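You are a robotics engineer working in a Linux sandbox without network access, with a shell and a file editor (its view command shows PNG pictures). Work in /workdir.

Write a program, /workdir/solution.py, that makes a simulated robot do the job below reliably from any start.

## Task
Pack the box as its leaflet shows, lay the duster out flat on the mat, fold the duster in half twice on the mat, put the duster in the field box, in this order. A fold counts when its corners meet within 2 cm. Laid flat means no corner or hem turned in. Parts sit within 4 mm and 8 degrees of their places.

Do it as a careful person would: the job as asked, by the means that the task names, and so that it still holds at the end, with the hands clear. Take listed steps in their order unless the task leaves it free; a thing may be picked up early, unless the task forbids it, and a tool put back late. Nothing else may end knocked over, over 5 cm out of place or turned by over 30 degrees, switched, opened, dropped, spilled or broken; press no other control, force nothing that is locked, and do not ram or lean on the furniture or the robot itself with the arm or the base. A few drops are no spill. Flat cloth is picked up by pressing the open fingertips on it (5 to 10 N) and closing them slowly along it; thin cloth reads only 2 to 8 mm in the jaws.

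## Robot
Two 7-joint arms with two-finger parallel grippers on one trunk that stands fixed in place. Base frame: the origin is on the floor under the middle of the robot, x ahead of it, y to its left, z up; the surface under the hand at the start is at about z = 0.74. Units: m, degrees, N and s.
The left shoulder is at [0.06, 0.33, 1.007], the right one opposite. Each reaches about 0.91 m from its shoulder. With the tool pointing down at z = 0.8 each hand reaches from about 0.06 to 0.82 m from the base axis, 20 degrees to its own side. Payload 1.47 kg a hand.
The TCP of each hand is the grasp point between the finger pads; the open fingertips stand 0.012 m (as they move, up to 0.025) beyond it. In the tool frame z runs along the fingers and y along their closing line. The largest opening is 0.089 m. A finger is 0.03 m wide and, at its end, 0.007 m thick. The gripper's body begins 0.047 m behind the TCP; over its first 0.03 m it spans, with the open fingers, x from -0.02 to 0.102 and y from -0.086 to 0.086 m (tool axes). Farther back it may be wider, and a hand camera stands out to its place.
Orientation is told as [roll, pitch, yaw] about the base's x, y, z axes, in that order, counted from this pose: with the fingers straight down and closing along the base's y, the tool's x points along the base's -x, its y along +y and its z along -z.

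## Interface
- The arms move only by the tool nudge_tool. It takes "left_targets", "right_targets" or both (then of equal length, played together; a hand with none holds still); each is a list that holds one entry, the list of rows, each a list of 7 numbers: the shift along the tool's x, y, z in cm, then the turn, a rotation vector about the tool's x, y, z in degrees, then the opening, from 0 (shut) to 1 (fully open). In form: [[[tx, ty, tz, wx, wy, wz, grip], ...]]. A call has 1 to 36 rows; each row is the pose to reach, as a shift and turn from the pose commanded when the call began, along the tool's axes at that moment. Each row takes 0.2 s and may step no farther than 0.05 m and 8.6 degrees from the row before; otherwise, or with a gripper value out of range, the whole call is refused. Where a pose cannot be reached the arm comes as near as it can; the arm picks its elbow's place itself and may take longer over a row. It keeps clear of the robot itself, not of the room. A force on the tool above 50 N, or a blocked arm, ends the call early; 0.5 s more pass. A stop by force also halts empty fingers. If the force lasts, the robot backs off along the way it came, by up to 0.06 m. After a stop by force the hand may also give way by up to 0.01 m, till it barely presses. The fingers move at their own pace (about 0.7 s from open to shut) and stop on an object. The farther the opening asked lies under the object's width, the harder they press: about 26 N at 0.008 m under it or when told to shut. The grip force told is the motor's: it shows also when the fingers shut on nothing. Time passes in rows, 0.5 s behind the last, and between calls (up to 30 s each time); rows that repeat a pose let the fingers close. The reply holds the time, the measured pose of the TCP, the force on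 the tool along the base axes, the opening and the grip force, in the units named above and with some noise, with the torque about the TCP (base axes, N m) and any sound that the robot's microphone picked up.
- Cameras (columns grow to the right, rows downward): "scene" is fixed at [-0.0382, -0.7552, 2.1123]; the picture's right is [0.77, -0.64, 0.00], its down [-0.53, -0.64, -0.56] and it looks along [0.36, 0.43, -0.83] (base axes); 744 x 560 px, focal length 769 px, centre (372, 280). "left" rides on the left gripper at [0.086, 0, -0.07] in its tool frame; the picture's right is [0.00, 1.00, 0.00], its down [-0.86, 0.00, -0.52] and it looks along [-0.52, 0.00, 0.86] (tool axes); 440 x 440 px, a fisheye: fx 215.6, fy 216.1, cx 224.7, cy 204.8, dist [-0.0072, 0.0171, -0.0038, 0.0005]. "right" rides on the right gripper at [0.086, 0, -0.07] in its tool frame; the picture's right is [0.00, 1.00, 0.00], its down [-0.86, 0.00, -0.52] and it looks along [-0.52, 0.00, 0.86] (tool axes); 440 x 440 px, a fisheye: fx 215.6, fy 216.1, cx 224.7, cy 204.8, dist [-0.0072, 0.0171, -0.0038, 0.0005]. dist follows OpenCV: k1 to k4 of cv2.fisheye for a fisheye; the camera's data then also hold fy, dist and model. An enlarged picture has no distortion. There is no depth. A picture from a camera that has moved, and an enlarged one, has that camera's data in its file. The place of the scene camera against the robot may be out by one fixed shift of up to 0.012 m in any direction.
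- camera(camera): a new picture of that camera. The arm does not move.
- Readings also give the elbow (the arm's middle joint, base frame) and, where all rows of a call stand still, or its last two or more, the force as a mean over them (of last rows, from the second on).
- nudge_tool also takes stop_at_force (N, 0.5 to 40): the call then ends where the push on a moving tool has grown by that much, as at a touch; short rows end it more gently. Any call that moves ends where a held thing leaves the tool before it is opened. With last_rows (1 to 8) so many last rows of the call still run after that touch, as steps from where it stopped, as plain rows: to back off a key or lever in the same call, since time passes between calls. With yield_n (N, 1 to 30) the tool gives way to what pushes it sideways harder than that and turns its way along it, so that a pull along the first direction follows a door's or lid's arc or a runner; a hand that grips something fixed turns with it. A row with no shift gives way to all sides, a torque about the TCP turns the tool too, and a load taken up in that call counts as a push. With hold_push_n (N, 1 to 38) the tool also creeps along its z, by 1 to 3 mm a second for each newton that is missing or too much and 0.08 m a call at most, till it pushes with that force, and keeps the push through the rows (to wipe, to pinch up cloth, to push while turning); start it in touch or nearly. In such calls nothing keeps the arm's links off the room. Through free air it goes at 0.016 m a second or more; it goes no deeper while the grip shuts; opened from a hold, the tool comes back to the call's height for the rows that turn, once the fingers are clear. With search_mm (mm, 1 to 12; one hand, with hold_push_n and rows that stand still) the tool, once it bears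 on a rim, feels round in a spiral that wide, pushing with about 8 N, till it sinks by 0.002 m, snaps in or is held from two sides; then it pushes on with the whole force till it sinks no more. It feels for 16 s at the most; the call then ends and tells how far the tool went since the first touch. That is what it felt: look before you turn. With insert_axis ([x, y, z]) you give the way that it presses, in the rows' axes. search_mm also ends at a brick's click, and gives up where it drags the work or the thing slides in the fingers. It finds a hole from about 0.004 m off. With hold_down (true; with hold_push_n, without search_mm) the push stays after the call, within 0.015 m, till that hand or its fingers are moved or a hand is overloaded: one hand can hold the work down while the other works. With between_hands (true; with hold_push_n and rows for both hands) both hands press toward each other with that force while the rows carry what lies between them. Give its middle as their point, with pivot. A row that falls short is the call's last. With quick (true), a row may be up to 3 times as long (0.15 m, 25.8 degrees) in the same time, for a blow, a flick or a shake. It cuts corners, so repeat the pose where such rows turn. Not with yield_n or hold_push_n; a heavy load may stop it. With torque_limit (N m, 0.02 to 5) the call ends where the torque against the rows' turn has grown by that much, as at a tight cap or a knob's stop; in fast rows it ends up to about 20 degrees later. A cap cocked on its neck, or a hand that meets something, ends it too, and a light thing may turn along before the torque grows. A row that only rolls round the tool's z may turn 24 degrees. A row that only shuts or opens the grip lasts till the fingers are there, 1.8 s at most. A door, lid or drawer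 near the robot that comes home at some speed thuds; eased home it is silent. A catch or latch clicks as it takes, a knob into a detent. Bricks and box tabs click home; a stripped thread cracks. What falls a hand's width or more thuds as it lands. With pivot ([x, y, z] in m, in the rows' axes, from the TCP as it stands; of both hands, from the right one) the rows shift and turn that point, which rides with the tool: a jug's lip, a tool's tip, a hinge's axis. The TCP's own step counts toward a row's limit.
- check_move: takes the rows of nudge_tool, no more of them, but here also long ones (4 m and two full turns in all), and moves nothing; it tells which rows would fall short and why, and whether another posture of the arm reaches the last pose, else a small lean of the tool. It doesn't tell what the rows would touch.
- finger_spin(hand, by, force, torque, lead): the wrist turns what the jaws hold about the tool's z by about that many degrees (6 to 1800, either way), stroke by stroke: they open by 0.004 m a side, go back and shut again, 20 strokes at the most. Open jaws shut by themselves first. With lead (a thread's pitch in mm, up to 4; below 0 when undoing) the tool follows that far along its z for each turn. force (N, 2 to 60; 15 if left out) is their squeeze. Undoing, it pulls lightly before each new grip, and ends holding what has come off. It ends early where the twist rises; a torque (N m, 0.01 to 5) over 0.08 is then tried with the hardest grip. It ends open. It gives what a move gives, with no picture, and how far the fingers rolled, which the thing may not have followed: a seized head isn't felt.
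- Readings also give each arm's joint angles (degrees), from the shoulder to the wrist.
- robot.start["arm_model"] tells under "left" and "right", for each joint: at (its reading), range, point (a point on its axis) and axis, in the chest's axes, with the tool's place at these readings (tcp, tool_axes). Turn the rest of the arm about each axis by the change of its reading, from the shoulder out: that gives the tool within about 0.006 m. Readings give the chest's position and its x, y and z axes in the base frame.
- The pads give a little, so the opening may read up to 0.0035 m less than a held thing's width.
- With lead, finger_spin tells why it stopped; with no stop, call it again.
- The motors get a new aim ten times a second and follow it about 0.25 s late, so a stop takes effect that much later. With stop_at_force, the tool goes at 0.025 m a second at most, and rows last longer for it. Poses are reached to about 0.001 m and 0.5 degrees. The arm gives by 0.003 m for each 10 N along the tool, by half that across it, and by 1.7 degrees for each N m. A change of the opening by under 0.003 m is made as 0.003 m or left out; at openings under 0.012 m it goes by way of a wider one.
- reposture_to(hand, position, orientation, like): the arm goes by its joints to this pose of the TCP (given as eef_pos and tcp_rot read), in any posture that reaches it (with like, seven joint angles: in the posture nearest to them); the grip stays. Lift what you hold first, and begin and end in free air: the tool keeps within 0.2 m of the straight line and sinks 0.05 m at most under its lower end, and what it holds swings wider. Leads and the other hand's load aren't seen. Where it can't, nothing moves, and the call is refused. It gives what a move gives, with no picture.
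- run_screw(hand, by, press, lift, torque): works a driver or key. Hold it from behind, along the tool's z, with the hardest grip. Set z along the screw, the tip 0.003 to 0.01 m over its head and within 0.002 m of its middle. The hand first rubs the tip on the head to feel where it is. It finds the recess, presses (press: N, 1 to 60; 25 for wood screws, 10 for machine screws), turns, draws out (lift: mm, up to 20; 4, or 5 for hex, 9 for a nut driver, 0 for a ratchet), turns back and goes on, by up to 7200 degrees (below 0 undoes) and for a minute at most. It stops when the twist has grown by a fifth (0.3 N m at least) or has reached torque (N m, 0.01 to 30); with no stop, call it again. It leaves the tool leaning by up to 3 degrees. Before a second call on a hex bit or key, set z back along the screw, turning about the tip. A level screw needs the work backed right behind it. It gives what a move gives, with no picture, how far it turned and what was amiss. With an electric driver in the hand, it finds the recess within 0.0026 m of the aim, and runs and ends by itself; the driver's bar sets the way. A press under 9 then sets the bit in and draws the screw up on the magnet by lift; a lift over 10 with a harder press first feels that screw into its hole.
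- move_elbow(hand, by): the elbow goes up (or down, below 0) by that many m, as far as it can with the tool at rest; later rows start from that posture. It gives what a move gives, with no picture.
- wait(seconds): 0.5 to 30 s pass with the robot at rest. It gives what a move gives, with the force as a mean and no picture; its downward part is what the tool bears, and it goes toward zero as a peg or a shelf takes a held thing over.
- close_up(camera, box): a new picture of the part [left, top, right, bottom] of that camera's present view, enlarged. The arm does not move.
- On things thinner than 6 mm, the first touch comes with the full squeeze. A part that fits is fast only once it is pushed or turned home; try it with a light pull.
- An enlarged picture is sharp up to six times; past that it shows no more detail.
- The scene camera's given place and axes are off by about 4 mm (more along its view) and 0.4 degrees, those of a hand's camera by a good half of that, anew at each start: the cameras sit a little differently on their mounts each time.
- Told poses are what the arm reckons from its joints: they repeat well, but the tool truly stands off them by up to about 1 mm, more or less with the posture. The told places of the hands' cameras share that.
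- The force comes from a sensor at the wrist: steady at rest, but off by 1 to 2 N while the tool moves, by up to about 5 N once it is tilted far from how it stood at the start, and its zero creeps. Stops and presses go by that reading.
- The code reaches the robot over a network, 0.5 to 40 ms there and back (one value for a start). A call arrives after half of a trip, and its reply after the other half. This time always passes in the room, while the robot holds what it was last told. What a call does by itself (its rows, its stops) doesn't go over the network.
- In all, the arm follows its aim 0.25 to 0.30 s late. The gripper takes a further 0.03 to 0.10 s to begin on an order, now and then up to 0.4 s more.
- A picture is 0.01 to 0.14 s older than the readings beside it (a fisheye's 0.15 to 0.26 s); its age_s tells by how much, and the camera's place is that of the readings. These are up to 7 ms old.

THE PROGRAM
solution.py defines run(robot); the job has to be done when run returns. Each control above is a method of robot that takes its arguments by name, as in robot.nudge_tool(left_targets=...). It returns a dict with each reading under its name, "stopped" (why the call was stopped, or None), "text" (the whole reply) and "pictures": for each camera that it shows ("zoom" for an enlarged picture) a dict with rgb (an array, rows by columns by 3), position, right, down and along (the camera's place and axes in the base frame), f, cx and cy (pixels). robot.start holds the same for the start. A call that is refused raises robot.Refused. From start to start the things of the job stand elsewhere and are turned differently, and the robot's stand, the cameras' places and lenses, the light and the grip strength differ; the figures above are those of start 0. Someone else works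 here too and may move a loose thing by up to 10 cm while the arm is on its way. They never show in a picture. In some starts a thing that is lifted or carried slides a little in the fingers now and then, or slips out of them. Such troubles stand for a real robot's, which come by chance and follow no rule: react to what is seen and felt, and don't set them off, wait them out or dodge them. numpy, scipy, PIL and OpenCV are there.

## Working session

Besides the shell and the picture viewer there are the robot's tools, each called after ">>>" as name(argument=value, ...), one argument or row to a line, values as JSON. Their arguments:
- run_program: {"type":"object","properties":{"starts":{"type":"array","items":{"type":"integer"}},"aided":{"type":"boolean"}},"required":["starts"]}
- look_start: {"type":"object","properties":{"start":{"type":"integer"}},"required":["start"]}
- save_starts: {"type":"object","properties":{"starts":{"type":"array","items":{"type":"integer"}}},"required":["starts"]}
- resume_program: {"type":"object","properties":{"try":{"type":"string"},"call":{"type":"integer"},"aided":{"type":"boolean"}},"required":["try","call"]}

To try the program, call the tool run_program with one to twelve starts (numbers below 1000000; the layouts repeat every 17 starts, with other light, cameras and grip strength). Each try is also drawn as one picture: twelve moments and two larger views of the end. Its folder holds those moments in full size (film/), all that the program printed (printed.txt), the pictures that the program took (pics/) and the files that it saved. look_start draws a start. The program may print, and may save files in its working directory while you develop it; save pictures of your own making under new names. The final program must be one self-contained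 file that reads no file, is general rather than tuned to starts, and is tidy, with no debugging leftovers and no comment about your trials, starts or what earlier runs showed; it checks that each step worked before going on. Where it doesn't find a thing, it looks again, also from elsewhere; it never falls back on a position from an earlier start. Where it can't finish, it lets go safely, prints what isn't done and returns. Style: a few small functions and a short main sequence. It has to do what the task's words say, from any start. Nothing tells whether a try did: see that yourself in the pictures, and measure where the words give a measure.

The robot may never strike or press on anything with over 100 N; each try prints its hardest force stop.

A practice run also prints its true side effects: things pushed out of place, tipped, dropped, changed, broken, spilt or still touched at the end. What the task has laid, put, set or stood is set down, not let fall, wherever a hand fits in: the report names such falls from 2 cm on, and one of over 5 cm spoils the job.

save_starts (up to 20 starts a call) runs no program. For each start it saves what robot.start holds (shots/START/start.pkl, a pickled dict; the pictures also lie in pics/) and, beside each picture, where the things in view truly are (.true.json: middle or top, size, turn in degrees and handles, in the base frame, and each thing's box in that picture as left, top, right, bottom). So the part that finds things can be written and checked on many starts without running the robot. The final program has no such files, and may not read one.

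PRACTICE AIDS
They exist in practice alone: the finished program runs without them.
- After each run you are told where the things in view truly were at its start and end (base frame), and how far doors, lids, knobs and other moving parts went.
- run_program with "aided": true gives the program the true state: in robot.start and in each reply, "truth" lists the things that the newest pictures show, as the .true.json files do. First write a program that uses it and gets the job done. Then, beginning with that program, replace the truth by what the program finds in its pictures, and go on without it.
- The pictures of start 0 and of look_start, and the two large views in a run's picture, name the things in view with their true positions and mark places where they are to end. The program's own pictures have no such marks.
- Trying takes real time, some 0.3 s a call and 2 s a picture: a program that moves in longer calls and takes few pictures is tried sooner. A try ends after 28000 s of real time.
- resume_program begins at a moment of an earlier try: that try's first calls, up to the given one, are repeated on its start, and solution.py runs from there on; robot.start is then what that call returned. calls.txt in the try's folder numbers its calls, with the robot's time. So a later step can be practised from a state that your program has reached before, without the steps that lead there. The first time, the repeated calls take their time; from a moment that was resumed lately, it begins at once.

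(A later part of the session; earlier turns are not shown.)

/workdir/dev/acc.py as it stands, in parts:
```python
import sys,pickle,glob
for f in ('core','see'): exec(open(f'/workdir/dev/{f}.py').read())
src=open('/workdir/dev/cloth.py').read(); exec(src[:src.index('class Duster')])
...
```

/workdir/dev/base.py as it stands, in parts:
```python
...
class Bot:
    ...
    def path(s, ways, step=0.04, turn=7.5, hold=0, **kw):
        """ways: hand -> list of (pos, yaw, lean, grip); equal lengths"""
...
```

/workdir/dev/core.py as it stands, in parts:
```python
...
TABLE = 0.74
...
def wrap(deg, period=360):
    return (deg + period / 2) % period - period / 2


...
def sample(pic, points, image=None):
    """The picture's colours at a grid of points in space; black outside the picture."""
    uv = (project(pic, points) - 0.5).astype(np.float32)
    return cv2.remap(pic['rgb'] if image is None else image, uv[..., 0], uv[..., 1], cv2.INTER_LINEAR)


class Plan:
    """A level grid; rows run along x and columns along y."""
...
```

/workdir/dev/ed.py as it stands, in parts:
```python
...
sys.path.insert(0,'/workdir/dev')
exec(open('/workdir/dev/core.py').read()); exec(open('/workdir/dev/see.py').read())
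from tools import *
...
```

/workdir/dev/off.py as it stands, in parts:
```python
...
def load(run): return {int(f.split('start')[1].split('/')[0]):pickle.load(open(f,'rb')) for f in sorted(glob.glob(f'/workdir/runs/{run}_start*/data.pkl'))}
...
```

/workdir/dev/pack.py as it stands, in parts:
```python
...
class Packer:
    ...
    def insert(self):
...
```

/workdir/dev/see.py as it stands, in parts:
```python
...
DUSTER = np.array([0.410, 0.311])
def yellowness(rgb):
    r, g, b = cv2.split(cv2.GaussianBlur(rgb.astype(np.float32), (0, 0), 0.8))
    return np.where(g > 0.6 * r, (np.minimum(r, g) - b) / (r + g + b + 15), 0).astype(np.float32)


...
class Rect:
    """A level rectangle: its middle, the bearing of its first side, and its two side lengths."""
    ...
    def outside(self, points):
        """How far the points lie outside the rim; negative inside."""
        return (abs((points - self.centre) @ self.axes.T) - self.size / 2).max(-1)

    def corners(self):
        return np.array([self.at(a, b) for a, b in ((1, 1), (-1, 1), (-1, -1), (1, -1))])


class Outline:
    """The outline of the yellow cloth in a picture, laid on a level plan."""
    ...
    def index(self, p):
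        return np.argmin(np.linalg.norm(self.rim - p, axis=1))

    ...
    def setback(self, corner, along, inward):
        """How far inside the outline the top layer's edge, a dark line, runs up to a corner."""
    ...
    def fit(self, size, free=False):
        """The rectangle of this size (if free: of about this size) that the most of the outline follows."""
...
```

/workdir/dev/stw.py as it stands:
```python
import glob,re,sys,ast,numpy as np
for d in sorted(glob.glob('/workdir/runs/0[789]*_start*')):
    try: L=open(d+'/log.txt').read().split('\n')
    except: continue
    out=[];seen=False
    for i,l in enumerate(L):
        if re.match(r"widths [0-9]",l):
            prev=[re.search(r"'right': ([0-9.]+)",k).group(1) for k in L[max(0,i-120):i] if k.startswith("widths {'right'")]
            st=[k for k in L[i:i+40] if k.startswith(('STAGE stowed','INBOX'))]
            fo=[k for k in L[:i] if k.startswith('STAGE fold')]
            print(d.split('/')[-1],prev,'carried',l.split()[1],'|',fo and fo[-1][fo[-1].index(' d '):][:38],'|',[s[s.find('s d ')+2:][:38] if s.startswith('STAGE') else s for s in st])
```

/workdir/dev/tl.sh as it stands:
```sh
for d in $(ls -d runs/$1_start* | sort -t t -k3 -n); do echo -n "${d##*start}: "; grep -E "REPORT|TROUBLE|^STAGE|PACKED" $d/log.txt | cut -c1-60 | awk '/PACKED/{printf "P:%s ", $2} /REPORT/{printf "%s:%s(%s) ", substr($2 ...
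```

```bash
cd /workdir; python3 dev/rel.py 094 093 092 | grep -v "lifted\|down " | cut -c1-130
```

```text
094_start105
    TROUBLE the duster slipped
    strip  BO-BI [-5, -8, 6] TO-TI [-8, 0, 14] [0, 1, 2, 3]
    hang2        BO [-25, -7, 31]    TI [3, -13, 24]     TO [19, 4, 27]      BIz 25 xy 45 3d 46
    fold         BO [-5, -7, 1]      TI [4, -11, 7]      TO [1, 3, 23]       BIz  1 xy 14 3d 25
    fold         BO [-5, -7, 1]      TI [4, -11, 7]      TO [1, 3, 23]       BIz  1 xy 14 3d 25
    carried      BO [-22, -10, 59]   TI [0, -11, 54]     TO [20, 2, 57]      BIz 53 xy 44 3d 44
    INBOX 0.242 -0.0116
    stowed       BO [-6, -11, 7]     TI [2, -6, 16]      TO [3, 11, 29]      BIz 10 xy 24 3d 32
094_start106
    strip  BO-BI [-5, -4, 0] TO-TI [-8, -4, 4] [2, 3, 0, 1]
    hang2        BO [-17, 1, 27]     TI [0, 3, 26]       TO [22, 20, 33]     BIz 30 xy 43 3d 44
    fold         BO [-6, -2, 5]      TI [-2, -3, 13]     TO [-4, 16, 10]     BIz 11 xy 19 3d 19
    fold         BO [-6, -1, 5]      TI [-2, -4, 8]      TO [-5, -3, 10]     BIz  7 xy 6 3d 7
    fold         BO [-6, -1, 5]      TI [-1, -4, 8]      TO [-4, -3, 10]     BIz  7 xy 6 3d 7
    carried      BO [-13, 3, 47]     TI [-2, 8, 47]      TO [12, 9, 65]      BIz 51 xy 26 3d 31
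    INBOX 0.24 -0.007
    stowed       BO [-2, -2, 11]     TI [6, 10, 17]      TO [-10, 8, 17]     BIz 19 xy 16 3d 16
094_start107
    strip  BO-BI [-1, -1, 10] TO-TI [-13, 2, 18] [0, 1, 2, 3]
    hang2        BO [-16, -5, 30]    TI [2, -1, 21]      TO [21, -8, 47]     BIz 24 xy 37 3d 41
    fold         BO [-8, -5, 1]      TI [2, -5, 3]       TO [-17, -7, 22]    BIz  1 xy 19 3d 28
    fold         BO [-7, -5, 1]      TI [3, -4, 3]       TO [-16, -7, 22]    BIz  1 xy 19 3d 27
    carried      BO [-21, -6, 53]    TI [1, 6, 46]       TO [20, 21, 64]     BIz 50 xy 49 3d 50
    INBOX 0.253 -0.003
    stowed       BO [-4, -6, 7]      TI [7, 10, 9]       TO [-7, 19, 29]     BIz 10 xy 25 3d 33
094_start108
    strip  BO-BI [5, 6, 20] TO-TI [-8, 4, 2] [0, 1, 2, 3]
    hang2        BO [-33, 17, 35]    TI [-4, -9, 29]     TO [5, 22, 31]      BIz 27 xy 39 3d 39
    fold         BO [-9, 1, 1]       TI [-1, -15, 1]     TO [0, 16, 5]       BIz  5 xy 31 3d 31
    TROUBLE the edges of the fold do not meet
    TROUBLE the duster does not lie flat
094_start109
    TROUBLE the hand was stopped on its way [('cell c', [0.684, -0.434, 0.75], 90)]
    strip  BO-BI [-5, -4, 16] TO-TI [-8, -3, -2] [2, 3, 0, 1]
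    hang2        BO [-26, -9, 24]    TI [5, -3, 17]      TO [5, 10, 21]      BIz 21 xy 36 3d 36
    TROUBLE the duster slipped
    TROUBLE the place is out of reach
    TROUBLE the duster does not lie flat
094_start110
    strip  BO-BI [-6, -8, 1] TO-TI [-1, -3, 2] [0, 1, 2, 3]
    hang2        BO [-12, -8, 27]    TI [7, -6, 29]      TO [5, -7, 39]      BIz 36 xy 19 3d 21
    fold         BO [-2, -5, 1]      TI [3, -4, 15]      TO [-3, -6, 14]     BIz  1 xy 7 3d 15
    fold         BO [-2, -5, 1]      TI [2, -4, 15]      TO [-3, -6, 14]     BIz  1 xy 7 3d 15
    fold         BO [-2, -4, 1]      TI [2, -3, 14]      TO [-4, -4, 13]     BIz  1 xy 6 3d 14
    carried      BO [-11, -14, 50]   TI [11, -1, 51]     TO [16, -4, 79]     BIz 54 xy 29 3d 41
    INBOX 0.237 -0.0004
    stowed       BO [-3, -12, 15]    TI [0, 1, 23]       TO [-23, -10, 14]   BIz  8 xy 25 3d 27
094_start111
    TROUBLE the duster slipped
    TROUBLE the duster does not lie flat
094_start112
    strip  BO-BI [-17, -9, -3] TO-TI [-7, -3, 3] [2, 3, 0, 1]
    hang2        BO [-7, -13, 31]    TI [6, -17, 32]     TO [17, -10, 39]    BIz 30 xy 24 3d 25
    fold         BO [-7, -11, 1]     TI [0, -15, 3]      TO [-6, -11, 8]     BIz  1 xy 15 3d 15
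    fold         BO [-7, -11, 1]     TI [0, -15, 3]      TO [-6, -11, 8]     BIz  1 xy 15 3d 15
    carried      BO [-2, -7, 53]     TI [8, -9, 49]      TO [22, 0, 57]      BIz 52 xy 25 3d 25
    INBOX 0.248 -0.0152
    stowed       BO [-9, -14, 9]     TI [3, -5, 15]      TO [-1, 1, 16]      BIz  7 xy 17 3d 18
094_start113
    TROUBLE the hand was stopped on its way [('glue b', [0.607, -0.44, 0.755], 91)]
    TROUBLE the fingers meet something [('glue b', [0.607, -0.44, 0.755], 90)]
    TROUBLE the fingers meet something [('glue b', [0.601, -0.442, 0.755], 90)]
    TROUBLE the hand was stopped on its way [('propel', [0.616, -0.526, 0.758], 90)]
094_start115
    strip  BO-BI [-3, -2, 2] TO-TI [-11, 3, 10] [0, 1, 2, 3]
    hang2        BO [-26, 7, 30]     TI [5, -10, 25]     TO [27, -17, 54]    BIz 25 xy 58 3d 63
    fold         BO [-5, -2, 1]      TI [5, -15, 5]      TO [-21, -25, 17]   BIz  1 xy 33 3d 36
    TROUBLE the edges of the fold do not meet
    TROUBLE the duster does not lie flat
094_start117
    strip  BO-BI [-4, -1, 2] TO-TI [-12, 4, 15] [0, 1, 2, 3]
    hang2        BO [-18, -6, 34]    TI [-2, -7, 28]     TO [27, -6, 54]     BIz 30 xy 45 3d 49
    fold         BO [-9, -4, 1]      TI [4, -9, 1]       TO [-23, -9, 21]    BIz  2 xy 27 3d 34
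    TROUBLE the place is out of reach
    TROUBLE a hand was stopped on its way
    TROUBLE the duster does not lie flat
093_start91
    VARIANT [1]
    strip  BO-BI [-4, -3, 7] TO-TI [-7, -3, 11] [2, 3, 0, 1]
    hang2        BO [-21, -8, 28]    TI [4, -9, 28]      TO [23, -9, 48]     BIz 31 xy 44 3d 48
    fold         BO [-9, -6, 1]      TI [3, -10, 6]      TO [-16, -16, 11]   BIz  4 xy 23 3d 24
    fold         BO [-9, -6, 1]      TI [3, -11, 6]      TO [-16, -16, 11]   BIz  4 xy 23 3d 24
    carried      BO [-22, -15, 51]   TI [1, -9, 38]      TO [15, -15, 61]    BIz 39 xy 37 3d 38
    INBOX 0.259 -0.0116
    stowed       BO [-20, -19, 7]    TI [-1, -4, 15]     TO [-19, -10, 18]   BIz 12 xy 28 3d 28
093_start92
    VARIANT [1]
    strip  BO-BI [-5, 1, 14] TO-TI [-14, 2, 9] [2, 3, 0, 1]
    hang2        BO [-23, -5, 34]    TI [-3, 35, 2]      TO [20, 31, 23]     BIz 29 xy 56 3d 57
    fold         BO [-4, -6, 1]      TI [34, 28, 1]      TO [17, 29, 11]     BIz 12 xy 51 3d 51
    TROUBLE the edges of the fold do not meet
    TROUBLE the place is out of reach
    TROUBLE the duster does not lie flat
    TROUBLE the duster does not lie flat
093_start93
    VARIANT [1]
    strip  BO-BI [-1, 2, 13] TO-TI [-10, 3, 4] [2, 3, 0, 1]
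    hang2        BO [-26, 10, 30]    TI [-3, -8, 25]     TO [17, 12, 33]     BIz 28 xy 43 3d 43
    fold         BO [-10, 9, 1]      TI [1, -8, 4]       TO [-7, 7, 7]       BIz  4 xy 20 3d 20
    fold         BO [-10, 9, 1]      TI [0, -10, 3]      TO [-8, -9, 8]      BIz  4 xy 21 3d 22
    fold         BO [-11, 9, 1]      TI [0, -10, 3]      TO [-8, -9, 8]      BIz  4 xy 22 3d 22
    carried      BO [-22, 0, 52]     TI [-4, -6, 40]     TO [12, -6, 58]     BIz 39 xy 35 3d 35
    INBOX 0.25 -0.0085
    stowed       BO [-15, -6, 7]     TI [0, -5, 12]      TO [-15, -2, 16]    BIz 11 xy 16 3d 17
093_start94
    VARIANT [1]
    TROUBLE the duster does not lie flat
    TROUBLE the duster does not lie flat
093_start95
    VARIANT [0]
    TROUBLE the duster does not lie flat
    TROUBLE the duster does not lie flat
093_start96
    VARIANT [1]
    TROUBLE the duster slipped
    strip  BO-BI [-3, -1, 10] TO-TI [-9, 0, 14] [2, 3, 0, 1]
    hang2        BO [-24, 1, 22]     TI [-2, -7, 22]     TO [14, -14, 42]    BIz 24 xy 41 3d 45
    fold         BO [-5, 0, 5]       TI [4, -6, 10]      TO [-15, -12, 19]   BIz  8 xy 20 3d 22
    fold         BO [-5, 0, 5]       TI [3, -6, 10]      TO [-16, -13, 19]   BIz  8 xy 21 3d 23
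    fold         BO [-5, 0, 5]       TI [3, -6, 10]      TO [-17, -12, 19]   BIz  8 xy 21 3d 24
    carried      BO [-24, -6, 50]    TI [1, -1, 48]      TO [16, -1, 73]     BIz 50 xy 40 3d 46
    INBOX 0.241 -0.0131
    stowed       BO [-4, -3, 15]     TI [3, 4, 17]       TO [-18, 4, 24]     BIz 17 xy 21 3d 22
093_start98
    VARIANT [1]
    TROUBLE the duster does not lie flat
    TROUBLE the duster does not lie flat
093_start99
    VARIANT [1]
    strip  BO-BI [-1, 0, 7] TO-TI [-8, 0, 8] [0, 1, 2, 3]
    hang2        BO [-22, 11, 25]    TI [5, -7, 29]      TO [22, 14, 30]     BIz 24 xy 44 3d 44
    fold         BO [-5, 4, 1]       TI [1, -8, 9]       TO [2, 15, 19]      BIz  3 xy 23 3d 25
    fold         BO [-5, 1, 1]       TI [3, -15, 7]      TO [-2, -11, 17]    BIz  2 xy 18 3d 20
    TROUBLE the edges of the fold do not meet
    TROUBLE the place is out of reach
    TROUBLE the duster does not lie flat
    TROUBLE the duster does not lie flat
093_start100
    VARIANT [1]
    strip  BO-BI [-9, -2, 0] TO-TI [-8, -1, 4] [2, 3, 0, 1]
    TROUBLE the edges of the fold do not meet
    TROUBLE the duster does not lie flat
    TROUBLE the duster does not lie flat
093_start101
    VARIANT [0]
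    strip  BO-BI [-2, -2, 5] TO-TI [-2, -2, 0] [0, 1, 2, 3]
    hang2        BO [-18, -4, 29]    TI [9, -19, 25]     TO [11, -16, 38]    BIz 24 xy 31 3d 33
    fold         BO [-9, -5, 1]      TI [4, -21, 1]      TO [-4, -23, 2]     BIz  1 xy 23 3d 23
    fold         BO [-8, -6, 1]      TI [5, -22, 1]      TO [-3, -23, 2]     BIz  1 xy 23 3d 23
    fold         BO [-8, -6, 1]      TI [3, -22, 1]      TO [-11, -22, 2]    BIz  1 xy 25 3d 25
    TROUBLE the edges of the fold do not meet
    TROUBLE the edges of the fold do not meet
093_start103
    VARIANT [1]
    strip  BO-BI [-6, -3, 0] TO-TI [-6, -2, 3] [2, 3, 0, 1]
    hang2        BO [-25, -6, 31]    TI [0, -7, 28]      TO [8, 4, 31]       BIz 31 xy 34 3d 34
    fold         BO [-7, -2, 4]      TI [3, -9, 11]      TO [6, 3, 10]       BIz  7 xy 14 3d 15
    fold         BO [-7, -2, 3]      TI [4, -12, 7]      TO [0, -14, 7]      BIz  5 xy 15 3d 15
    TROUBLE the edges of the fold do not meet
    TROUBLE the duster does not lie flat
    TROUBLE the duster does not lie flat
093_start104
    VARIANT [0]
    TROUBLE no third corner shows
    TROUBLE the duster does not lie flat
    TROUBLE the duster does not lie flat
092_start78
    VARIANT [0]
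    strip  BO-BI [-4, -3, 0] TO-TI [-6, 0, 9] [2, 3, 0, 1]
    hang2        BO [-18, 4, 22]     TI [-4, -14, 30]    TO [7, 12, 27]      BIz 32 xy 28 3d 28
    fold         BO [-4, 5, 1]       TI [-3, -11, 1]     TO [3, 17, 13]      BIz  3 xy 29 3d 31
    fold         BO [-4, 5, 1]       TI [-2, -11, 1]     TO [3, 15, 12]      BIz  3 xy 26 3d 29
    fold         BO [-4, 5, 1]       TI [-1, -10, 1]     TO [2, 10, 14]      BIz  3 xy 20 3d 24
    TROUBLE the corners of the fold do not meet
    TROUBLE the corners of the fold do not meet
092_start79
    VARIANT [1]
    TROUBLE the duster does not lie flat
    TROUBLE the duster does not lie flat
092_start81
    VARIANT [0]
    strip  BO-BI [-5, -2, 0] TO-TI [-8, 1, 3] [2, 3, 0, 1]
    TROUBLE the edges of the fold do not meet
    TROUBLE the duster does not lie flat
    TROUBLE the duster does not lie flat
092_start82
    VARIANT [0]
    TROUBLE a hand was stopped on its way
    strip  BO-BI [-2, -2, 8] TO-TI [-7, 0, 8] [0, 1, 2, 3]
    hang2        BO [-20, 9, 31]     TI [6, -2, 26]      TO [17, 13, 31]     BIz 26 xy 37 3d 37
    fold         BO [-5, 6, 1]       TI [2, -5, 7]       TO [-2, 11, 20]     BIz  3 xy 16 3d 21
    fold         BO [-5, 6, 1]       TI [5, -10, 7]      TO [-3, -11, 17]    BIz  3 xy 19 3d 23
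    fold         BO [-5, 7, 1]       TI [4, -9, 7]       TO [-3, -10, 17]    BIz  3 xy 18 3d 23
    fold         BO [-4, 7, 1]       TI [2, -10, 7]      TO [-12, -9, 20]    BIz  2 xy 18 3d 26
    fold         BO [-4, 7, 1]       TI [1, -10, 7]      TO [-12, -8, 20]    BIz  2 xy 18 3d 25
    fold         BO [-5, 5, 1]       TI [-1, -10, 7]     TO [-17, -9, 20]    BIz  2 xy 19 3d 26
    carried      BO [-5, 5, 1]       TI [-1, -10, 7]     TO [-17, -9, 20]    BIz  2 xy 19 3d 26
    TROUBLE the pinch does not hold all layers
    TROUBLE the pinch does not hold all layers
092_start83
    VARIANT [1]
    strip  BO-BI [-6, -3, 2] TO-TI [-5, -1, 0] [2, 3, 0, 1]
    hang2        BO [-37, -52, 35]   TI [4, -9, 9]       TO [-1, -46, 44]    BIz 14 xy 64 3d 67
    fold         BO [-23, -38, 9]    TI [8, -5, 12]      TO [-21, -42, 9]    BIz  7 xy 47 3d 47
    TROUBLE the edges of the fold do not meet
    TROUBLE the edges of the fold do not meet
092_start84
    VARIANT [0]
    strip  BO-BI [-5, -4, 4] TO-TI [-9, 7, 18] [0, 1, 2, 3]
    TROUBLE the edges of the fold do not meet
    TROUBLE the duster slipped
    TROUBLE the duster does not lie flat
    TROUBLE the duster does not lie flat
092_start85
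    VARIANT [0]
    strip  BO-BI [-4, -1, 4] TO-TI [-10, -2, 14] [0, 1, 2, 3]
    hang2        BO [-25, 7, 31]     TI [19, -5, 29]     TO [25, 11, 30]     BIz 27 xy 50 3d 50
    fold         BO [-36, 6, 1]      TI [1, -8, 12]      TO [2, 9, 21]       BIz  1 xy 40 3d 43
    fold         BO [-34, 7, 1]      TI [3, -6, 9]       TO [1, -6, 19]      BIz  1 xy 39 3d 41
    fold         BO [-34, 7, 1]      TI [3, -6, 9]       TO [1, -6, 19]      BIz  1 xy 39 3d 41
    fold         BO [-34, 7, 1]      TI [2, -6, 11]      TO [-9, -7, 17]     BIz  1 xy 38 3d 40
    fold         BO [-36, 6, 1]      TI [1, -7, 11]      TO [-12, -7, 17]    BIz  1 xy 39 3d 40
    carried      BO [-32, 20, 65]    TI [14, -7, 53]     TO [22, -8, 74]     BIz 50 xy 61 3d 61
    INBOX 0.244 -0.0069
    stowed       BO [-7, -3, 7]      TI [-1, -8, 20]     TO [-28, -16, 27]   BIz  7 xy 32 3d 38
092_start86
    VARIANT [1]
    strip  BO-BI [-3, -1, 1] TO-TI [-7, -1, 2] [2, 3, 0, 1]
    hang2        BO [-17, 5, 27]     TI [4, -5, 25]      TO [19, 3, 31]      BIz 27 xy 36 3d 36
    fold         BO [-9, 2, 1]       TI [2, -6, 10]      TO [-1, 3, 15]      BIz  4 xy 14 3d 16
    fold         BO [-9, 1, 1]       TI [1, -7, 7]       TO [0, -5, 12]      BIz  2 xy 13 3d 15
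    fold         BO [-9, 1, 1]       TI [0, -7, 7]       TO [0, -5, 12]      BIz  2 xy 12 3d 15
    carried      BO [-16, -3, 53]    TI [3, -1, 45]      TO [8, -1, 53]      BIz 50 xy 24 3d 24
    INBOX 0.246 -0.0109
    stowed       BO [-9, -4, 8]      TI [4, 3, 16]       TO [-2, 4, 20]      BIz 11 xy 15 3d 17
092_start87
    VARIANT [0]
    TROUBLE the duster slipped
    strip  BO-BI [-5, -4, 3] TO-TI [-6, -3, 8] [2, 3, 0, 1]
    hang2        BO [-28, -7, 29]    TI [3, -8, 26]      TO [17, -7, 41]     BIz 32 xy 45 3d 47
    fold         BO [-9, -6, 1]      TI [1, -7, 8]       TO [-9, -10, 14]    BIz  5 xy 13 3d 16
    fold         BO [-8, -6, 1]      TI [2, -7, 8]       TO [-9, -10, 14]    BIz  5 xy 13 3d 16
    fold         BO [-7, -8, 1]      TI [3, -9, 8]       TO [-7, -11, 14]    BIz  5 xy 13 3d 16
    fold         BO [-7, -7, 1]      TI [3, -7, 8]       TO [-9, -9, 14]     BIz  5 xy 13 3d 16
    fold         BO [-8, -7, 1]      TI [2, -7, 8]       TO [-9, -9, 14]     BIz  5 xy 13 3d 16
    carried      BO [-8, -7, 1]      TI [2, -7, 8]       TO [-9, -9, 14]     BIz  5 xy 13 3d 16
    TROUBLE the pinch does not hold all layers
    TROUBLE the pinch does not hold all layers
092_start88
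    VARIANT [0]
    strip  BO-BI [-2, -1, 3] TO-TI [-7, -3, 9] [0, 1, 2, 3]
    hang2        BO [-5, 3, 30]      TI [16, -11, 26]    TO [25, 5, 28]      BIz 29 xy 30 3d 30
    fold         BO [-8, 4, 1]       TI [3, -7, 5]       TO [3, 8, 14]       BIz  1 xy 16 3d 17
    fold         BO [-7, 4, 1]       TI [4, -6, 2]       TO [3, -3, 14]      BIz  1 xy 15 3d 18
    fold         BO [-8, 4, 1]       TI [4, -6, 2]       TO [2, -2, 14]      BIz  1 xy 16 3d 17
    fold         BO [-7, 2, 1]       TI [2, -6, 4]       TO [-7, -3, 14]     BIz  1 xy 12 3d 15
    fold         BO [-7, 4, 1]       TI [3, -4, 4]       TO [-7, -1, 14]     BIz  1 xy 13 3d 15
    fold         BO [-7, 3, 1]       TI [1, -6, 5]       TO [-11, -3, 14]    BIz  1 xy 12 3d 17
    carried      BO [-7, 3, 1]       TI [1, -6, 5]       TO [-11, -3, 14]    BIz  1 xy 12 3d 17
    TROUBLE the pinch does not hold all layers
    TROUBLE the pinch does not hold all layers
092_start89
    VARIANT [1]
    strip  BO-BI [2, -1, 1] TO-TI [-6, -4, -1] [2, 3, 0, 1]
    hang2        BO [-22, 1, 32]     TI [2, 3, 24]       TO [8, 15, 28]      BIz 32 xy 33 3d 33
    fold         BO [-9, 0, 4]       TI [4, -1, 13]      TO [5, 12, 9]       BIz  9 xy 18 3d 19
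    fold         BO [-9, -1, 1]      TI [5, -7, 7]       TO [2, -11, 11]     BIz  4 xy 15 3d 18
    fold         BO [-9, 0, 1]       TI [5, -7, 7]       TO [3, -10, 11]     BIz  4 xy 16 3d 19
    carried      BO [-20, -5, 59]    TI [4, -3, 50]      TO [11, 3, 59]      BIz 57 xy 32 3d 32
    INBOX 0.24 -0.0049
    stowed       BO [-6, -2, 11]     TI [2, 2, 18]       TO [-2, 3, 18]      BIz 14 xy 9 3d 11
092_start90
    VARIANT [1]
    TROUBLE the place is out of reach
    strip  BO-BI [-2, -2, 7] TO-TI [-4, 5, 12] [0, 1, 2, 3]
    hang2        BO [-28, 10, 29]    TI [8, -5, 25]      TO [23, 18, 32]     BIz 29 xy 52 3d 52
    fold         BO [-6, 12, 1]      TI [3, -3, 9]       TO [-2, 15, 16]     BIz  1 xy 19 3d 21
    fold         BO [-8, 11, 1]      TI [1, -3, 8]       TO [-7, 1, 16]      BIz  1 xy 17 3d 18
    fold         BO [-8, 10, 1]      TI [1, -3, 8]       TO [-7, 1, 16]      BIz  1 xy 16 3d 18
    carried      BO [-16, 5, 55]     TI [7, 1, 48]       TO [28, 15, 60]     BIz 51 xy 45 3d 45
    INBOX 0.246 -0.0052
    stowed       BO [-7, -1, 7]      TI [4, 3, 15]       TO [-5, 11, 23]     BIz  7 xy 12 3d 20
```

```bash
cd /workdir; python3 dev/stw.py | cut -c1-220; ls runs/094_start105 runs/094_start105/film; ls runs/094_start105/pics | tail -5
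```

```text
079_start7 ['0.0075'] carried 0.0037 |  d [7, 16, 21, 26, 26, 35] top 0.767 o | ['d [8, 9, 17, 17, 18, 21] top 0.767 ope']
088_start35 ['0.0072'] carried 0.004 |  d [4, 6, 10, 21, 21, 25] top 0.758 op | ['INBOX 0.224 -0.001', 'd [4, 10, 13, 30, 30, 37] top 0.785 op']
088_start36 ['0.0075'] carried 0.0027 |  d [8, 12, 12, 15, 15, 18] top 0.755 o | ['INBOX 0.25 -0.0129', 'd [9, 10, 11, 12, 19, 22] top 0.77 ope']
088_start41 ['0.0068'] carried 0.0034 |  d [9, 9, 12, 13, 14, 17] top 0.756 op | ['INBOX 0.248 -0.007', 'd [11, 15, 16, 17, 23, 24] top 0.765 o']
088_start42 ['0.0067'] carried 0.004 |  d [7, 11, 12, 12, 13, 19] top 0.759 o | ['INBOX 0.25 -0.003', 'd [6, 9, 10, 12, 12, 13] top 0.762 ope']
088_start43 ['0.0067'] carried 0.0043 |  d [8, 10, 13, 16, 19, 23] top 0.761 o | ['INBOX 0.243 -0.0091', 'd [4, 10, 10, 12, 14, 15] top 0.763 op']
088_start49 ['0.0077'] carried 0.007 |  d [10, 16, 19, 22, 25, 29] top 0.76 o | ['INBOX 0.242 -0.0113', 'd [4, 8, 12, 22, 22, 23] top 0.769 ope']
088_start50 ['0.0033'] carried 0.0033 |  d [10, 11, 17, 18, 19, 20] top 0.768  | ['INBOX 0.242 -0.001', 'd [5, 8, 12, 15, 18, 19] top 0.772 ope']
089_start52 ['0.0104'] carried 0.0099 |  d [13, 13, 13, 18, 23, 30] top 0.761  | ['INBOX 0.239 0.0371', 'd [23, 55, 94, 98, 135, 137] top 0.811']
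089_start53 ['0.008'] carried 0.0056 |  d [6, 9, 12, 23, 23, 30] top 0.761 op | ['INBOX 0.244 -0.0108', 'd [5, 8, 13, 26, 28, 28] top 0.767 ope']
089_start54 ['0.0043'] carried 0.0041 |  d [10, 12, 14, 15, 17, 18] top 0.758  | ['INBOX 0.248 -0.0051', 'd [8, 9, 12, 13, 18, 19] top 0.765 ope']
089_start55 ['0.0029', '0.0041'] carried 0.0036 |  d [6, 11, 11, 20, 24, 24] top 0.761 o | ['INBOX 0.249 0.0009', 'd [9, 14, 19, 27, 30, 32] top 0.77 ope']
089_start58 ['0.0055'] carried 0.0036 |  d [5, 10, 13, 14, 18, 18] top 0.759 o | ['INBOX 0.239 -0.0107', 'd [5, 9, 10, 17, 19, 25] top 0.768 ope']
089_start59 ['0.0036'] carried 0.0036 |  d [12, 12, 16, 20, 21, 22] top 0.755  | ['INBOX 0.243 -0.0079', 'd [18, 20, 20, 23, 25, 29] top 0.769 o']
089_start60 ['0.0107'] carried 0.0107 |  d [13, 22, 23, 24, 45, 45] top 0.766  | ['INBOX 0.298 0.0369', 'd [25, 84, 92, 157, 193] top 0.802 ope']
089_start61 ['0.0051'] carried 0.0035 |  d [14, 25, 39, 41, 46, 47] top 0.765  | ['INBOX 0.269 -0.0029', 'd [13, 23, 27, 29, 41, 44] top 0.771 o']
089_start64 ['0.0072'] carried 0.0052 |  d [6, 9, 9, 10, 12, 13] top 0.755 ope | ['INBOX 0.242 -0.0091', 'd [6, 8, 8, 9, 9, 13] top 0.759 open 0']
090_start65 ['0.007'] carried 0.0031 |  d [13, 14, 19, 21, 28, 30] top 0.768  | ['INBOX 0.25 -0.0051', 'd [10, 15, 19, 19, 20, 21] top 0.768 o']
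090_start67 ['0.002'] carried 0.002 |  d [3, 9, 10, 17, 19, 22] top 0.764 op | ['INBOX 0.212 0.0327', 'd [3, 71, 73, 118, 187, 190] top 0.796']
090_start70 ['0.0032', '0.007'] carried 0.0048 |  d [3, 8, 9, 19, 20, 23] top 0.762 ope | ['INBOX 0.247 -0.0089', 'd [7, 8, 9, 9, 12, 14] top 0.768 open ']
090_start72 ['0.0048'] carried 0.0045 |  d [6, 7, 8, 10, 13, 16] top 0.757 ope | ['INBOX 0.244 -0.0072', 'd [7, 8, 9, 11, 14, 15] top 0.763 open']
090_start74 ['0.004'] carried 0.002 |  d [11, 15, 18, 20, 23, 25] top 0.764  | ['INBOX 0.18 0.0371', 'd [2, 38, 73, 75, 102, 105] top 0.808 ']
090_start77 ['0.0032', '0.0044'] carried 0.0044 |  d [3, 10, 13, 13, 17, 17] top 0.758 o | ['INBOX 0.246 -0.0092', 'd [6, 6, 9, 9, 13, 15] top 0.765 open ']
092_start82 ['0.0108', '0.0108', '0.0112'] carried 0.0889 |  d [7, 11, 17, 20, 25, 26] top 0.761 o | []
092_start85 ['0.0095', '0.0103', '0.0072'] carried 0.0068 |  d [12, 14, 21, 31, 36, 40] top 0.759  | ['INBOX 0.244 -0.0069', 'd [7, 15, 15, 29, 31, 37] top 0.774 op']
092_start86 ['0.0054'] carried 0.0051 |  d [5, 8, 9, 11, 13, 15] top 0.756 ope | ['INBOX 0.246 -0.0109', 'd [7, 7, 10, 10, 16, 16] top 0.76 open']
092_start87 ['0.0096', '0.0108', '0.0108'] carried 0.0888 |  d [8, 10, 12, 13, 13, 15] top 0.764 o | []
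092_start88 ['0.01', '0.0104', '0.0104'] carried 0.0884 |  d [6, 8, 12, 14, 15, 17] top 0.756 op | []
092_start89 ['0.0083'] carried 0.0047 |  d [6, 9, 9, 12, 16, 18] top 0.757 ope | ['INBOX 0.24 -0.0049', 'd [4, 5, 5, 7, 9, 12] top 0.762 open 0']
092_start90 ['0.0067'] carried 0.0043 |  d [7, 12, 12, 16, 17, 17] top 0.756 o | ['INBOX 0.246 -0.0052', 'd [7, 9, 14, 14, 20, 20] top 0.763 ope']
093_start91 ['0.004'] carried 0.0025 |  d [11, 11, 14, 15, 20, 24] top 0.76 o | ['INBOX 0.259 -0.0116', 'd [5, 14, 19, 22, 25, 28] top 0.778 op']
093_start93 ['0.0059'] carried 0.0031 |  d [9, 10, 12, 13, 19, 21] top 0.757 o | ['INBOX 0.25 -0.0085', 'd [5, 9, 15, 15, 15, 16] top 0.765 ope']
093_start96 ['0.0112', '0.0036'] carried 0.0036 |  d [5, 6, 11, 21, 22, 23] top 0.763 op | ['INBOX 0.241 -0.0131', 'd [5, 5, 10, 18, 19, 22] top 0.773 ope']
094_start105 ['0.0022', '0.0043'] carried 0.0043 |  d [8, 11, 13, 21, 22, 24] top 0.763 o | ['INBOX 0.242 -0.0116', 'd [8, 12, 13, 21, 22, 32] top 0.769 op']
094_start106 ['0.0036'] carried 0.0036 |  d [3, 4, 5, 6, 6, 6] top 0.754 open 0 | ['INBOX 0.24 -0.007', 'd [8, 11, 12, 14, 15, 16] top 0.768 op']
094_start107 ['0.0069'] carried 0.0043 |  d [5, 9, 10, 22, 26, 27] top 0.765 op | ['INBOX 0.253 -0.003', 'd [7, 12, 19, 26, 27, 33] top 0.769 op']
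094_start110 ['0.01', '0.0029'] carried 0.0029 |  d [5, 6, 12, 13, 13, 13] top 0.759 op | ['INBOX 0.237 -0.0004', 'd [14, 15, 15, 20, 25, 27] top 0.78 op']
094_start112 ['0.0079'] carried 0.0043 |  d [7, 7, 8, 12, 14, 15] top 0.759 ope | ['INBOX 0.248 -0.0152', 'd [7, 9, 9, 16, 16, 18] top 0.768 open']
runs/094_start105:
calls.txt
data.pkl
dbg01_None.png
dbg02_heap.png
dbg03_trail.png
dbg04_trail.png
dbg05_trail.png
dbg06_trail.png
dbg07_trail.png
dbg08_failed.png
dbg09_heap.png
dbg10_trail.png
dbg11_trail.png
dbg12_W.png
dbg13_unfurled.png
dbg14_hold.png
dbg15_redrawn.png
dbg16_ironed.png
dbg17_measure.png
dbg18_measure.png
dbg19_measure.png
dbg20_measure.png
dbg21_box.png
film
film.png
log.txt
pics
printed.txt
solution.py

runs/094_start105/film:
00_0s.png
01_24s.png
02_54s.png
03_77s.png
04_104s.png
05_132s.png
06_174s.png
07_225s.png
08_281s.png
09_352s.png
10_467s.png
11_569s.png
414_zoom.png
415_zoom.json
415_zoom.png
416_zoom.json
416_zoom.png
```

```bash
cd /workdir; cat > dev/boxpics.py <<'E'
import glob,json,re,ast,sys,os,numpy as np,cv2,pickle
sys.path.insert(0,'/workdir/dev')
out=[]
for d in sorted(glob.glob('/workdir/runs/0[89]*_start*')):
    try: L=open(d+'/log.txt').read().split('\n')
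    except: continue
    co=[l for l in L if l.startswith('corners stowed')]
    bx=sorted(glob.glob(d+'/dbg*_box.png'))
    if not co or not bx: continue
    im=cv2.imread(bx[0]); hit=None
    for f in sorted(glob.glob(d+'/pics/*_zoom.png'))[::-1]:
        a=cv2.imread(f)
        if a.shape==im.shape and abs(a.astype(int)-im).mean()<1.0: hit=f; break
    if not hit: print(d,'no pic'); continue
    J=json.load(open(hit[:-4]+'.json'))
    out.append(dict(name=d.split('/')[-1],J=J,rgb=im[...,::-1].copy(),C=np.array(ast.literal_eval(co[0][co[0].index('[['):]))))
pickle.dump(out,open('/tmp/boxpics.pkl','wb')); print(len(out),out[0]['J'],out[0]['rgb'].shape)
E
python3 dev/boxpics.py; grep -n "^BOX\b\|^BOX =\|BOX_FLOOR\|FOAM_TOP\|BAY_X" dev/models.py | head
```

```text
34 {'position': [0.3764, -0.5226, 1.1232], 'right': [-0.9814, -0.0066, 0.1921], 'down': [0.1054, 0.8172, 0.5666], 'along': [-0.1608, 0.5763, -0.8013], 'f': 369.1, 'cx': 296.2, 'cy': 426.2, 'age_s': 0.168} (440, 440, 3)
60:BOX, FOAM_X, FOAM_TOP, BOX_FLOOR, BAY_X = np.array([0.272, 0.256, 0.046]), 0.1016, 0.04, 0.006, -0.0315
63:HOLES = [(ring(kind.size[1] + 0.002, kind.size[0] + 0.002, FOAM_TOP, centre=(FOAM_X, y)), None) for kind, y in SLOTS]
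205:    guesses = [moved(frame(*middle, angle + 90 * (size[0] > size[1]) + turn), [-BAY_X, 0, 0]) for turn in (0, 180)]
```

```bash
cd /workdir; cat > dev/boxview.py <<'E'
import pickle,numpy as np,cv2
exec(open('/workdir/dev/core.py').read()); exec(open('/workdir/dev/see.py').read())
D=pickle.load(open('/tmp/boxpics.pkl','rb'))
tiles=[]
for e in D:
    C=e['C']; spread=np.linalg.norm(C[:,None,:2]-C[:,:2],axis=2).max()
    if spread>0.06: continue
    pic={k:np.array(v) if isinstance(v,list) else v for k,v in e['J'].items()}; pic['rgb']=e['rgb']
    c=C[:,:2].mean(0)+[-0.075,-0.1]
    plan=Plan(c,(0.11,0.135),TABLE+0.018,0.001)
    im=sample(pic,plan.points)
    for p in C:
        q=pic['position']+(p-pic['position'])*(TABLE+0.018-pic['position'][2])/(p[2]-pic['position'][2])
        cv2.circle(im,tuple(int(v) for v in ((q[:2]-plan.origin)/plan.res)[::-1]),2,(255,0,0) if p[2]==C[:,2].max() else (0,0,255),-1)
    cv2.putText(im,e['name'][-5:].lstrip('tar')+f' {spread*1000:.0f}',(3,14),0,0.5,(255,255,255),1)
    tiles.append(im)
while len(tiles)%6: tiles.append(tiles[0]*0)
cv2.imwrite('/tmp/boxes.png',np.vstack([np.hstack(tiles[i:i+6]) for i in range(0,len(tiles),6)])[...,::-1])
E
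python3 dev/boxview.py
```

```text
(no output)
```

View /tmp/boxes.png

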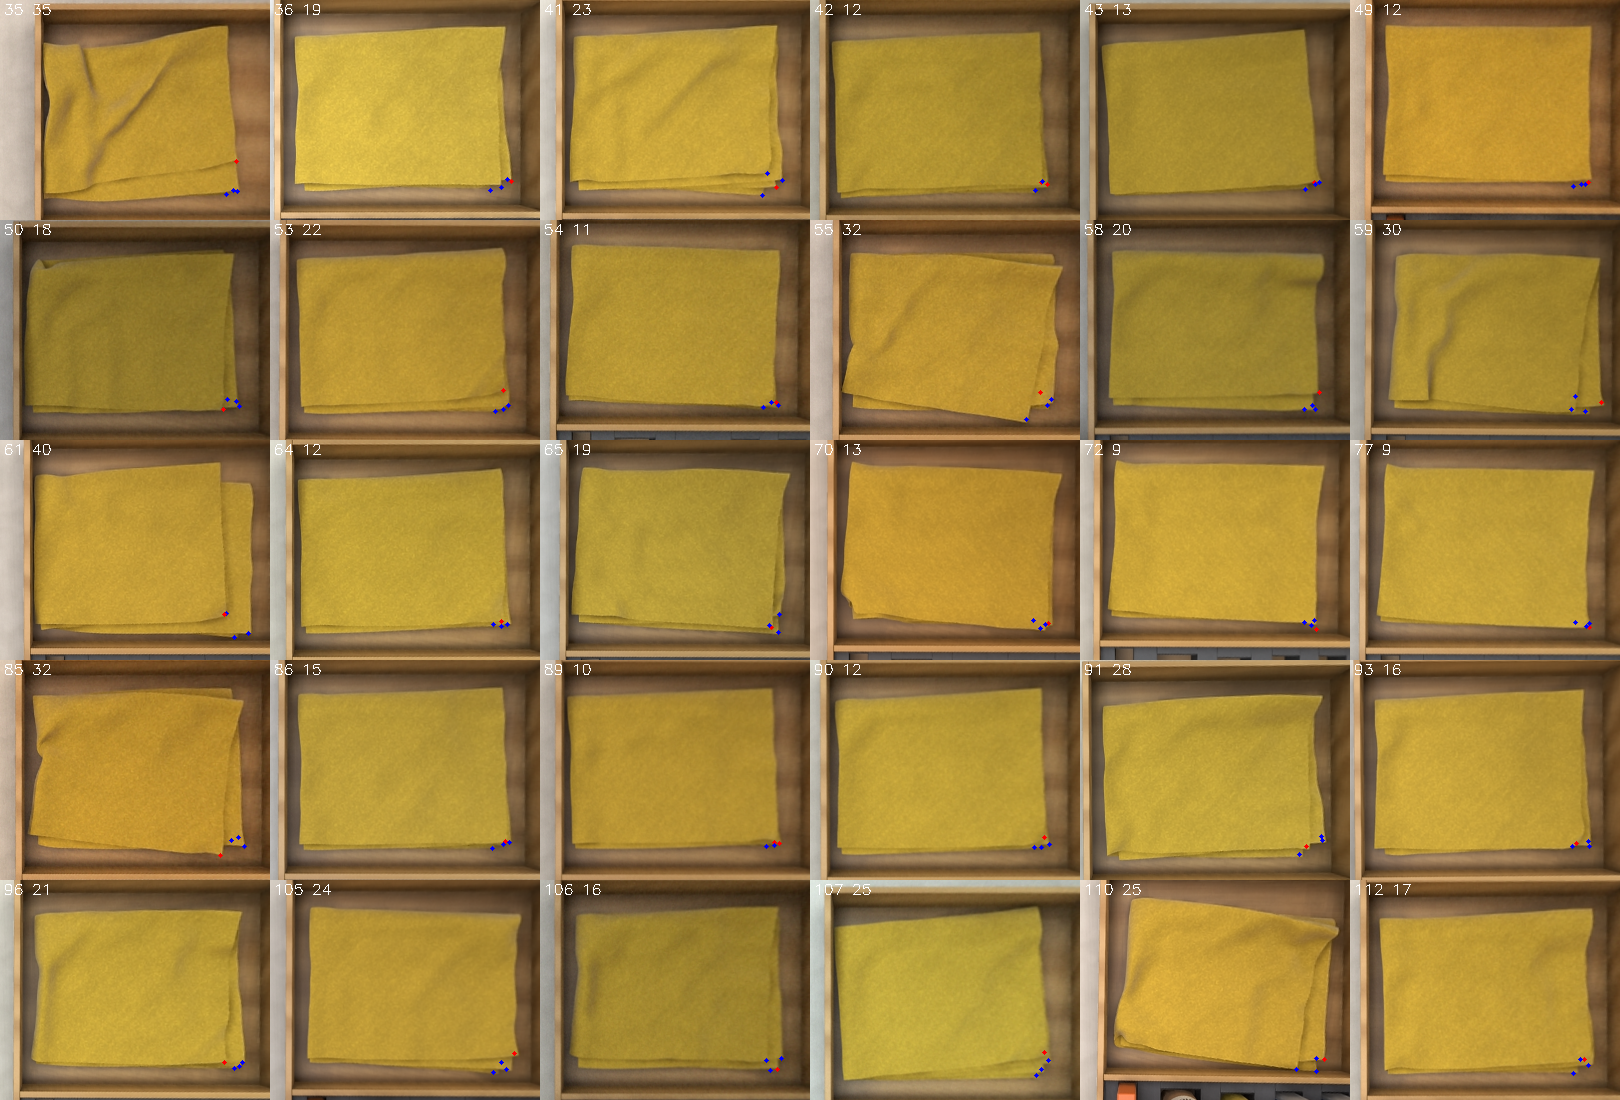

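```bash
cd /workdir; cat > dev/boxsb.py <<'E'
import pickle,numpy as np,cv2
exec(open('/workdir/dev/core.py').read()); exec(open('/workdir/dev/see.py').read())
D=pickle.load(open('/tmp/boxpics.pkl','rb'))
for e in D:
    C=e['C']; spread=np.linalg.norm(C[:,None,:2]-C[:,:2],axis=2).max()
    if spread>0.06: continue
    pic={k:np.array(v) if isinstance(v,list) else v for k,v in e['J'].items()}; pic['rgb']=e['rgb']
    c=C[:,:2].mean(0)+[-0.075,-0.1]
    plan=Plan(c,(0.13,0.16),TABLE+0.018,0.001)
    yellow=sample(pic,plan.points,yellowness(pic['rgb']))
    o=Outline(pic,plan,yellow>max(0.185,0.83*np.percentile(yellow,90)))
    r=o.fit(np.array([0.205,0.156]),free=True)
    ang=90+wrap(r.angle-90,180); r=Rect(*r.centre,ang,*r.size); u,v=r.axes
    cor=max(r.corners(),key=lambda c:c@(u-v))
    sb=np.array([o.setback(cor,-u,v),o.setback(cor,v,-u)])
    print(e['name'][-9:],f'true {spread*1000:3.0f} ptp v {np.ptp(C[:,0])*1000:3.0f} u {np.ptp(C[:,1])*1000:3.0f}','setback v,u',(sb*1000).round(),'size',(r.size*1000).round(),'ang',round(ang),'stray',round(1000*abs(r.outside(o.rim)).max()), 'share',round(o.area/DUSTER.prod(),3))
E
python3 dev/boxsb.py | sort -k3 -n
```

```text
0_start72 true   9 ptp v   8 u   7 setback v,u [0. 0.] size [201. 153.] ang 89 stray 4 share 0.244
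0_start77 true   9 ptp v   4 u   9 setback v,u [0. 0.] size [203. 153.] ang 89 stray 4 share 0.247
2_start89 true  10 ptp v   5 u   9 setback v,u [0. 0.] size [202. 150.] ang 92 stray 3 share 0.241
9_start54 true  11 ptp v   7 u  11 setback v,u [0. 0.] size [204. 153.] ang 88 stray 3 share 0.248
2_start90 true  12 ptp v  12 u  11 setback v,u [0. 0.] size [203. 152.] ang 93 stray 4 share 0.246
8_start42 true  12 ptp v   9 u   9 setback v,u [0. 0.] size [205. 153.] ang 92 stray 3 share 0.25
8_start49 true  12 ptp v   6 u  12 setback v,u [0. 0.] size [201. 152.] ang 90 stray 3 share 0.241
9_start64 true  12 ptp v   6 u  12 setback v,u [0. 0.] size [202. 150.] ang 92 stray 3 share 0.241
0_start70 true  13 ptp v   7 u  12 setback v,u [0. 0.] size [205. 153.] ang 87 stray 9 share 0.248
8_start43 true  13 ptp v   9 u  10 setback v,u [0. 0.] size [202. 151.] ang 94 stray 4 share 0.242
2_start86 true  15 ptp v   8 u  13 setback v,u [0. 0.] size [203. 152.] ang 91 stray 3 share 0.246
3_start93 true  16 ptp v   6 u  15 setback v,u [0. 0.] size [207. 152.] ang 93 stray 6 share 0.25
_start106 true  16 ptp v  12 u  16 setback v,u [0. 0.] size [199. 151.] ang 91 stray 8 share 0.241
_start112 true  17 ptp v  15 u  12 setback v,u [0. 0.] size [203. 153.] ang 92 stray 5 share 0.248
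8_start50 true  18 ptp v   9 u  18 setback v,u [ 0. 10.] size [206. 151.] ang 92 stray 11 share 0.243
0_start65 true  19 ptp v  19 u  14 setback v,u [0. 4.] size [204. 155.] ang 88 stray 5 share 0.25
8_start36 true  19 ptp v  11 u  15 setback v,u [0. 4.] size [205. 153.] ang 92 stray 4 share 0.25
9_start58 true  20 ptp v  19 u   7 setback v,u [13.  0.] size [202. 149.] ang 88 stray 9 share 0.239
3_start96 true  21 ptp v   7 u  21 setback v,u [ 0. 18.] size [199. 152.] ang 90 stray 6 share 0.24
9_start53 true  22 ptp v  22 u  13 setback v,u [14.  0.] size [203. 152.] ang 92 stray 3 share 0.244
8_start41 true  23 ptp v  23 u  17 setback v,u [13.  6.] size [202. 153.] ang 90 stray 8 share 0.248
_start105 true  24 ptp v  22 u   9 setback v,u [11.  0.] size [203. 151.] ang 87 stray 6 share 0.242
_start107 true  25 ptp v  25 u  14 setback v,u [13.  0.] size [203. 158.] ang 93 stray 6 share 0.253
_start110 true  25 ptp v  13 u  23 setback v,u [ 4. 18.] size [199. 150.] ang 83 stray 21 share 0.236
3_start91 true  28 ptp v  19 u  20 setback v,u [4. 5.] size [210. 156.] ang 92 stray 8 share 0.258
9_start59 true  30 ptp v  16 u  29 setback v,u [ 0. 18.] size [200. 153.] ang 89 stray 6 share 0.243
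2_start85 true  32 ptp v  16 u  28 setback v,u [ 0. 15.] size [201. 156.] ang 90 stray 15 share 0.244
9_start55 true  32 ptp v  28 u  24 setback v,u [ 0. 18.] size [203. 154.] ang 89 stray 9 share 0.248
8_start35 true  35 ptp v  35 u   7 setback v,u [29.  0.] size [183. 152.] ang 94 stray 51 share 0.223
9_start61 true  40 ptp v  26 u  34 setback v,u [18. 23.] size [214. 162.] ang 89 stray 14 share 0.269
```

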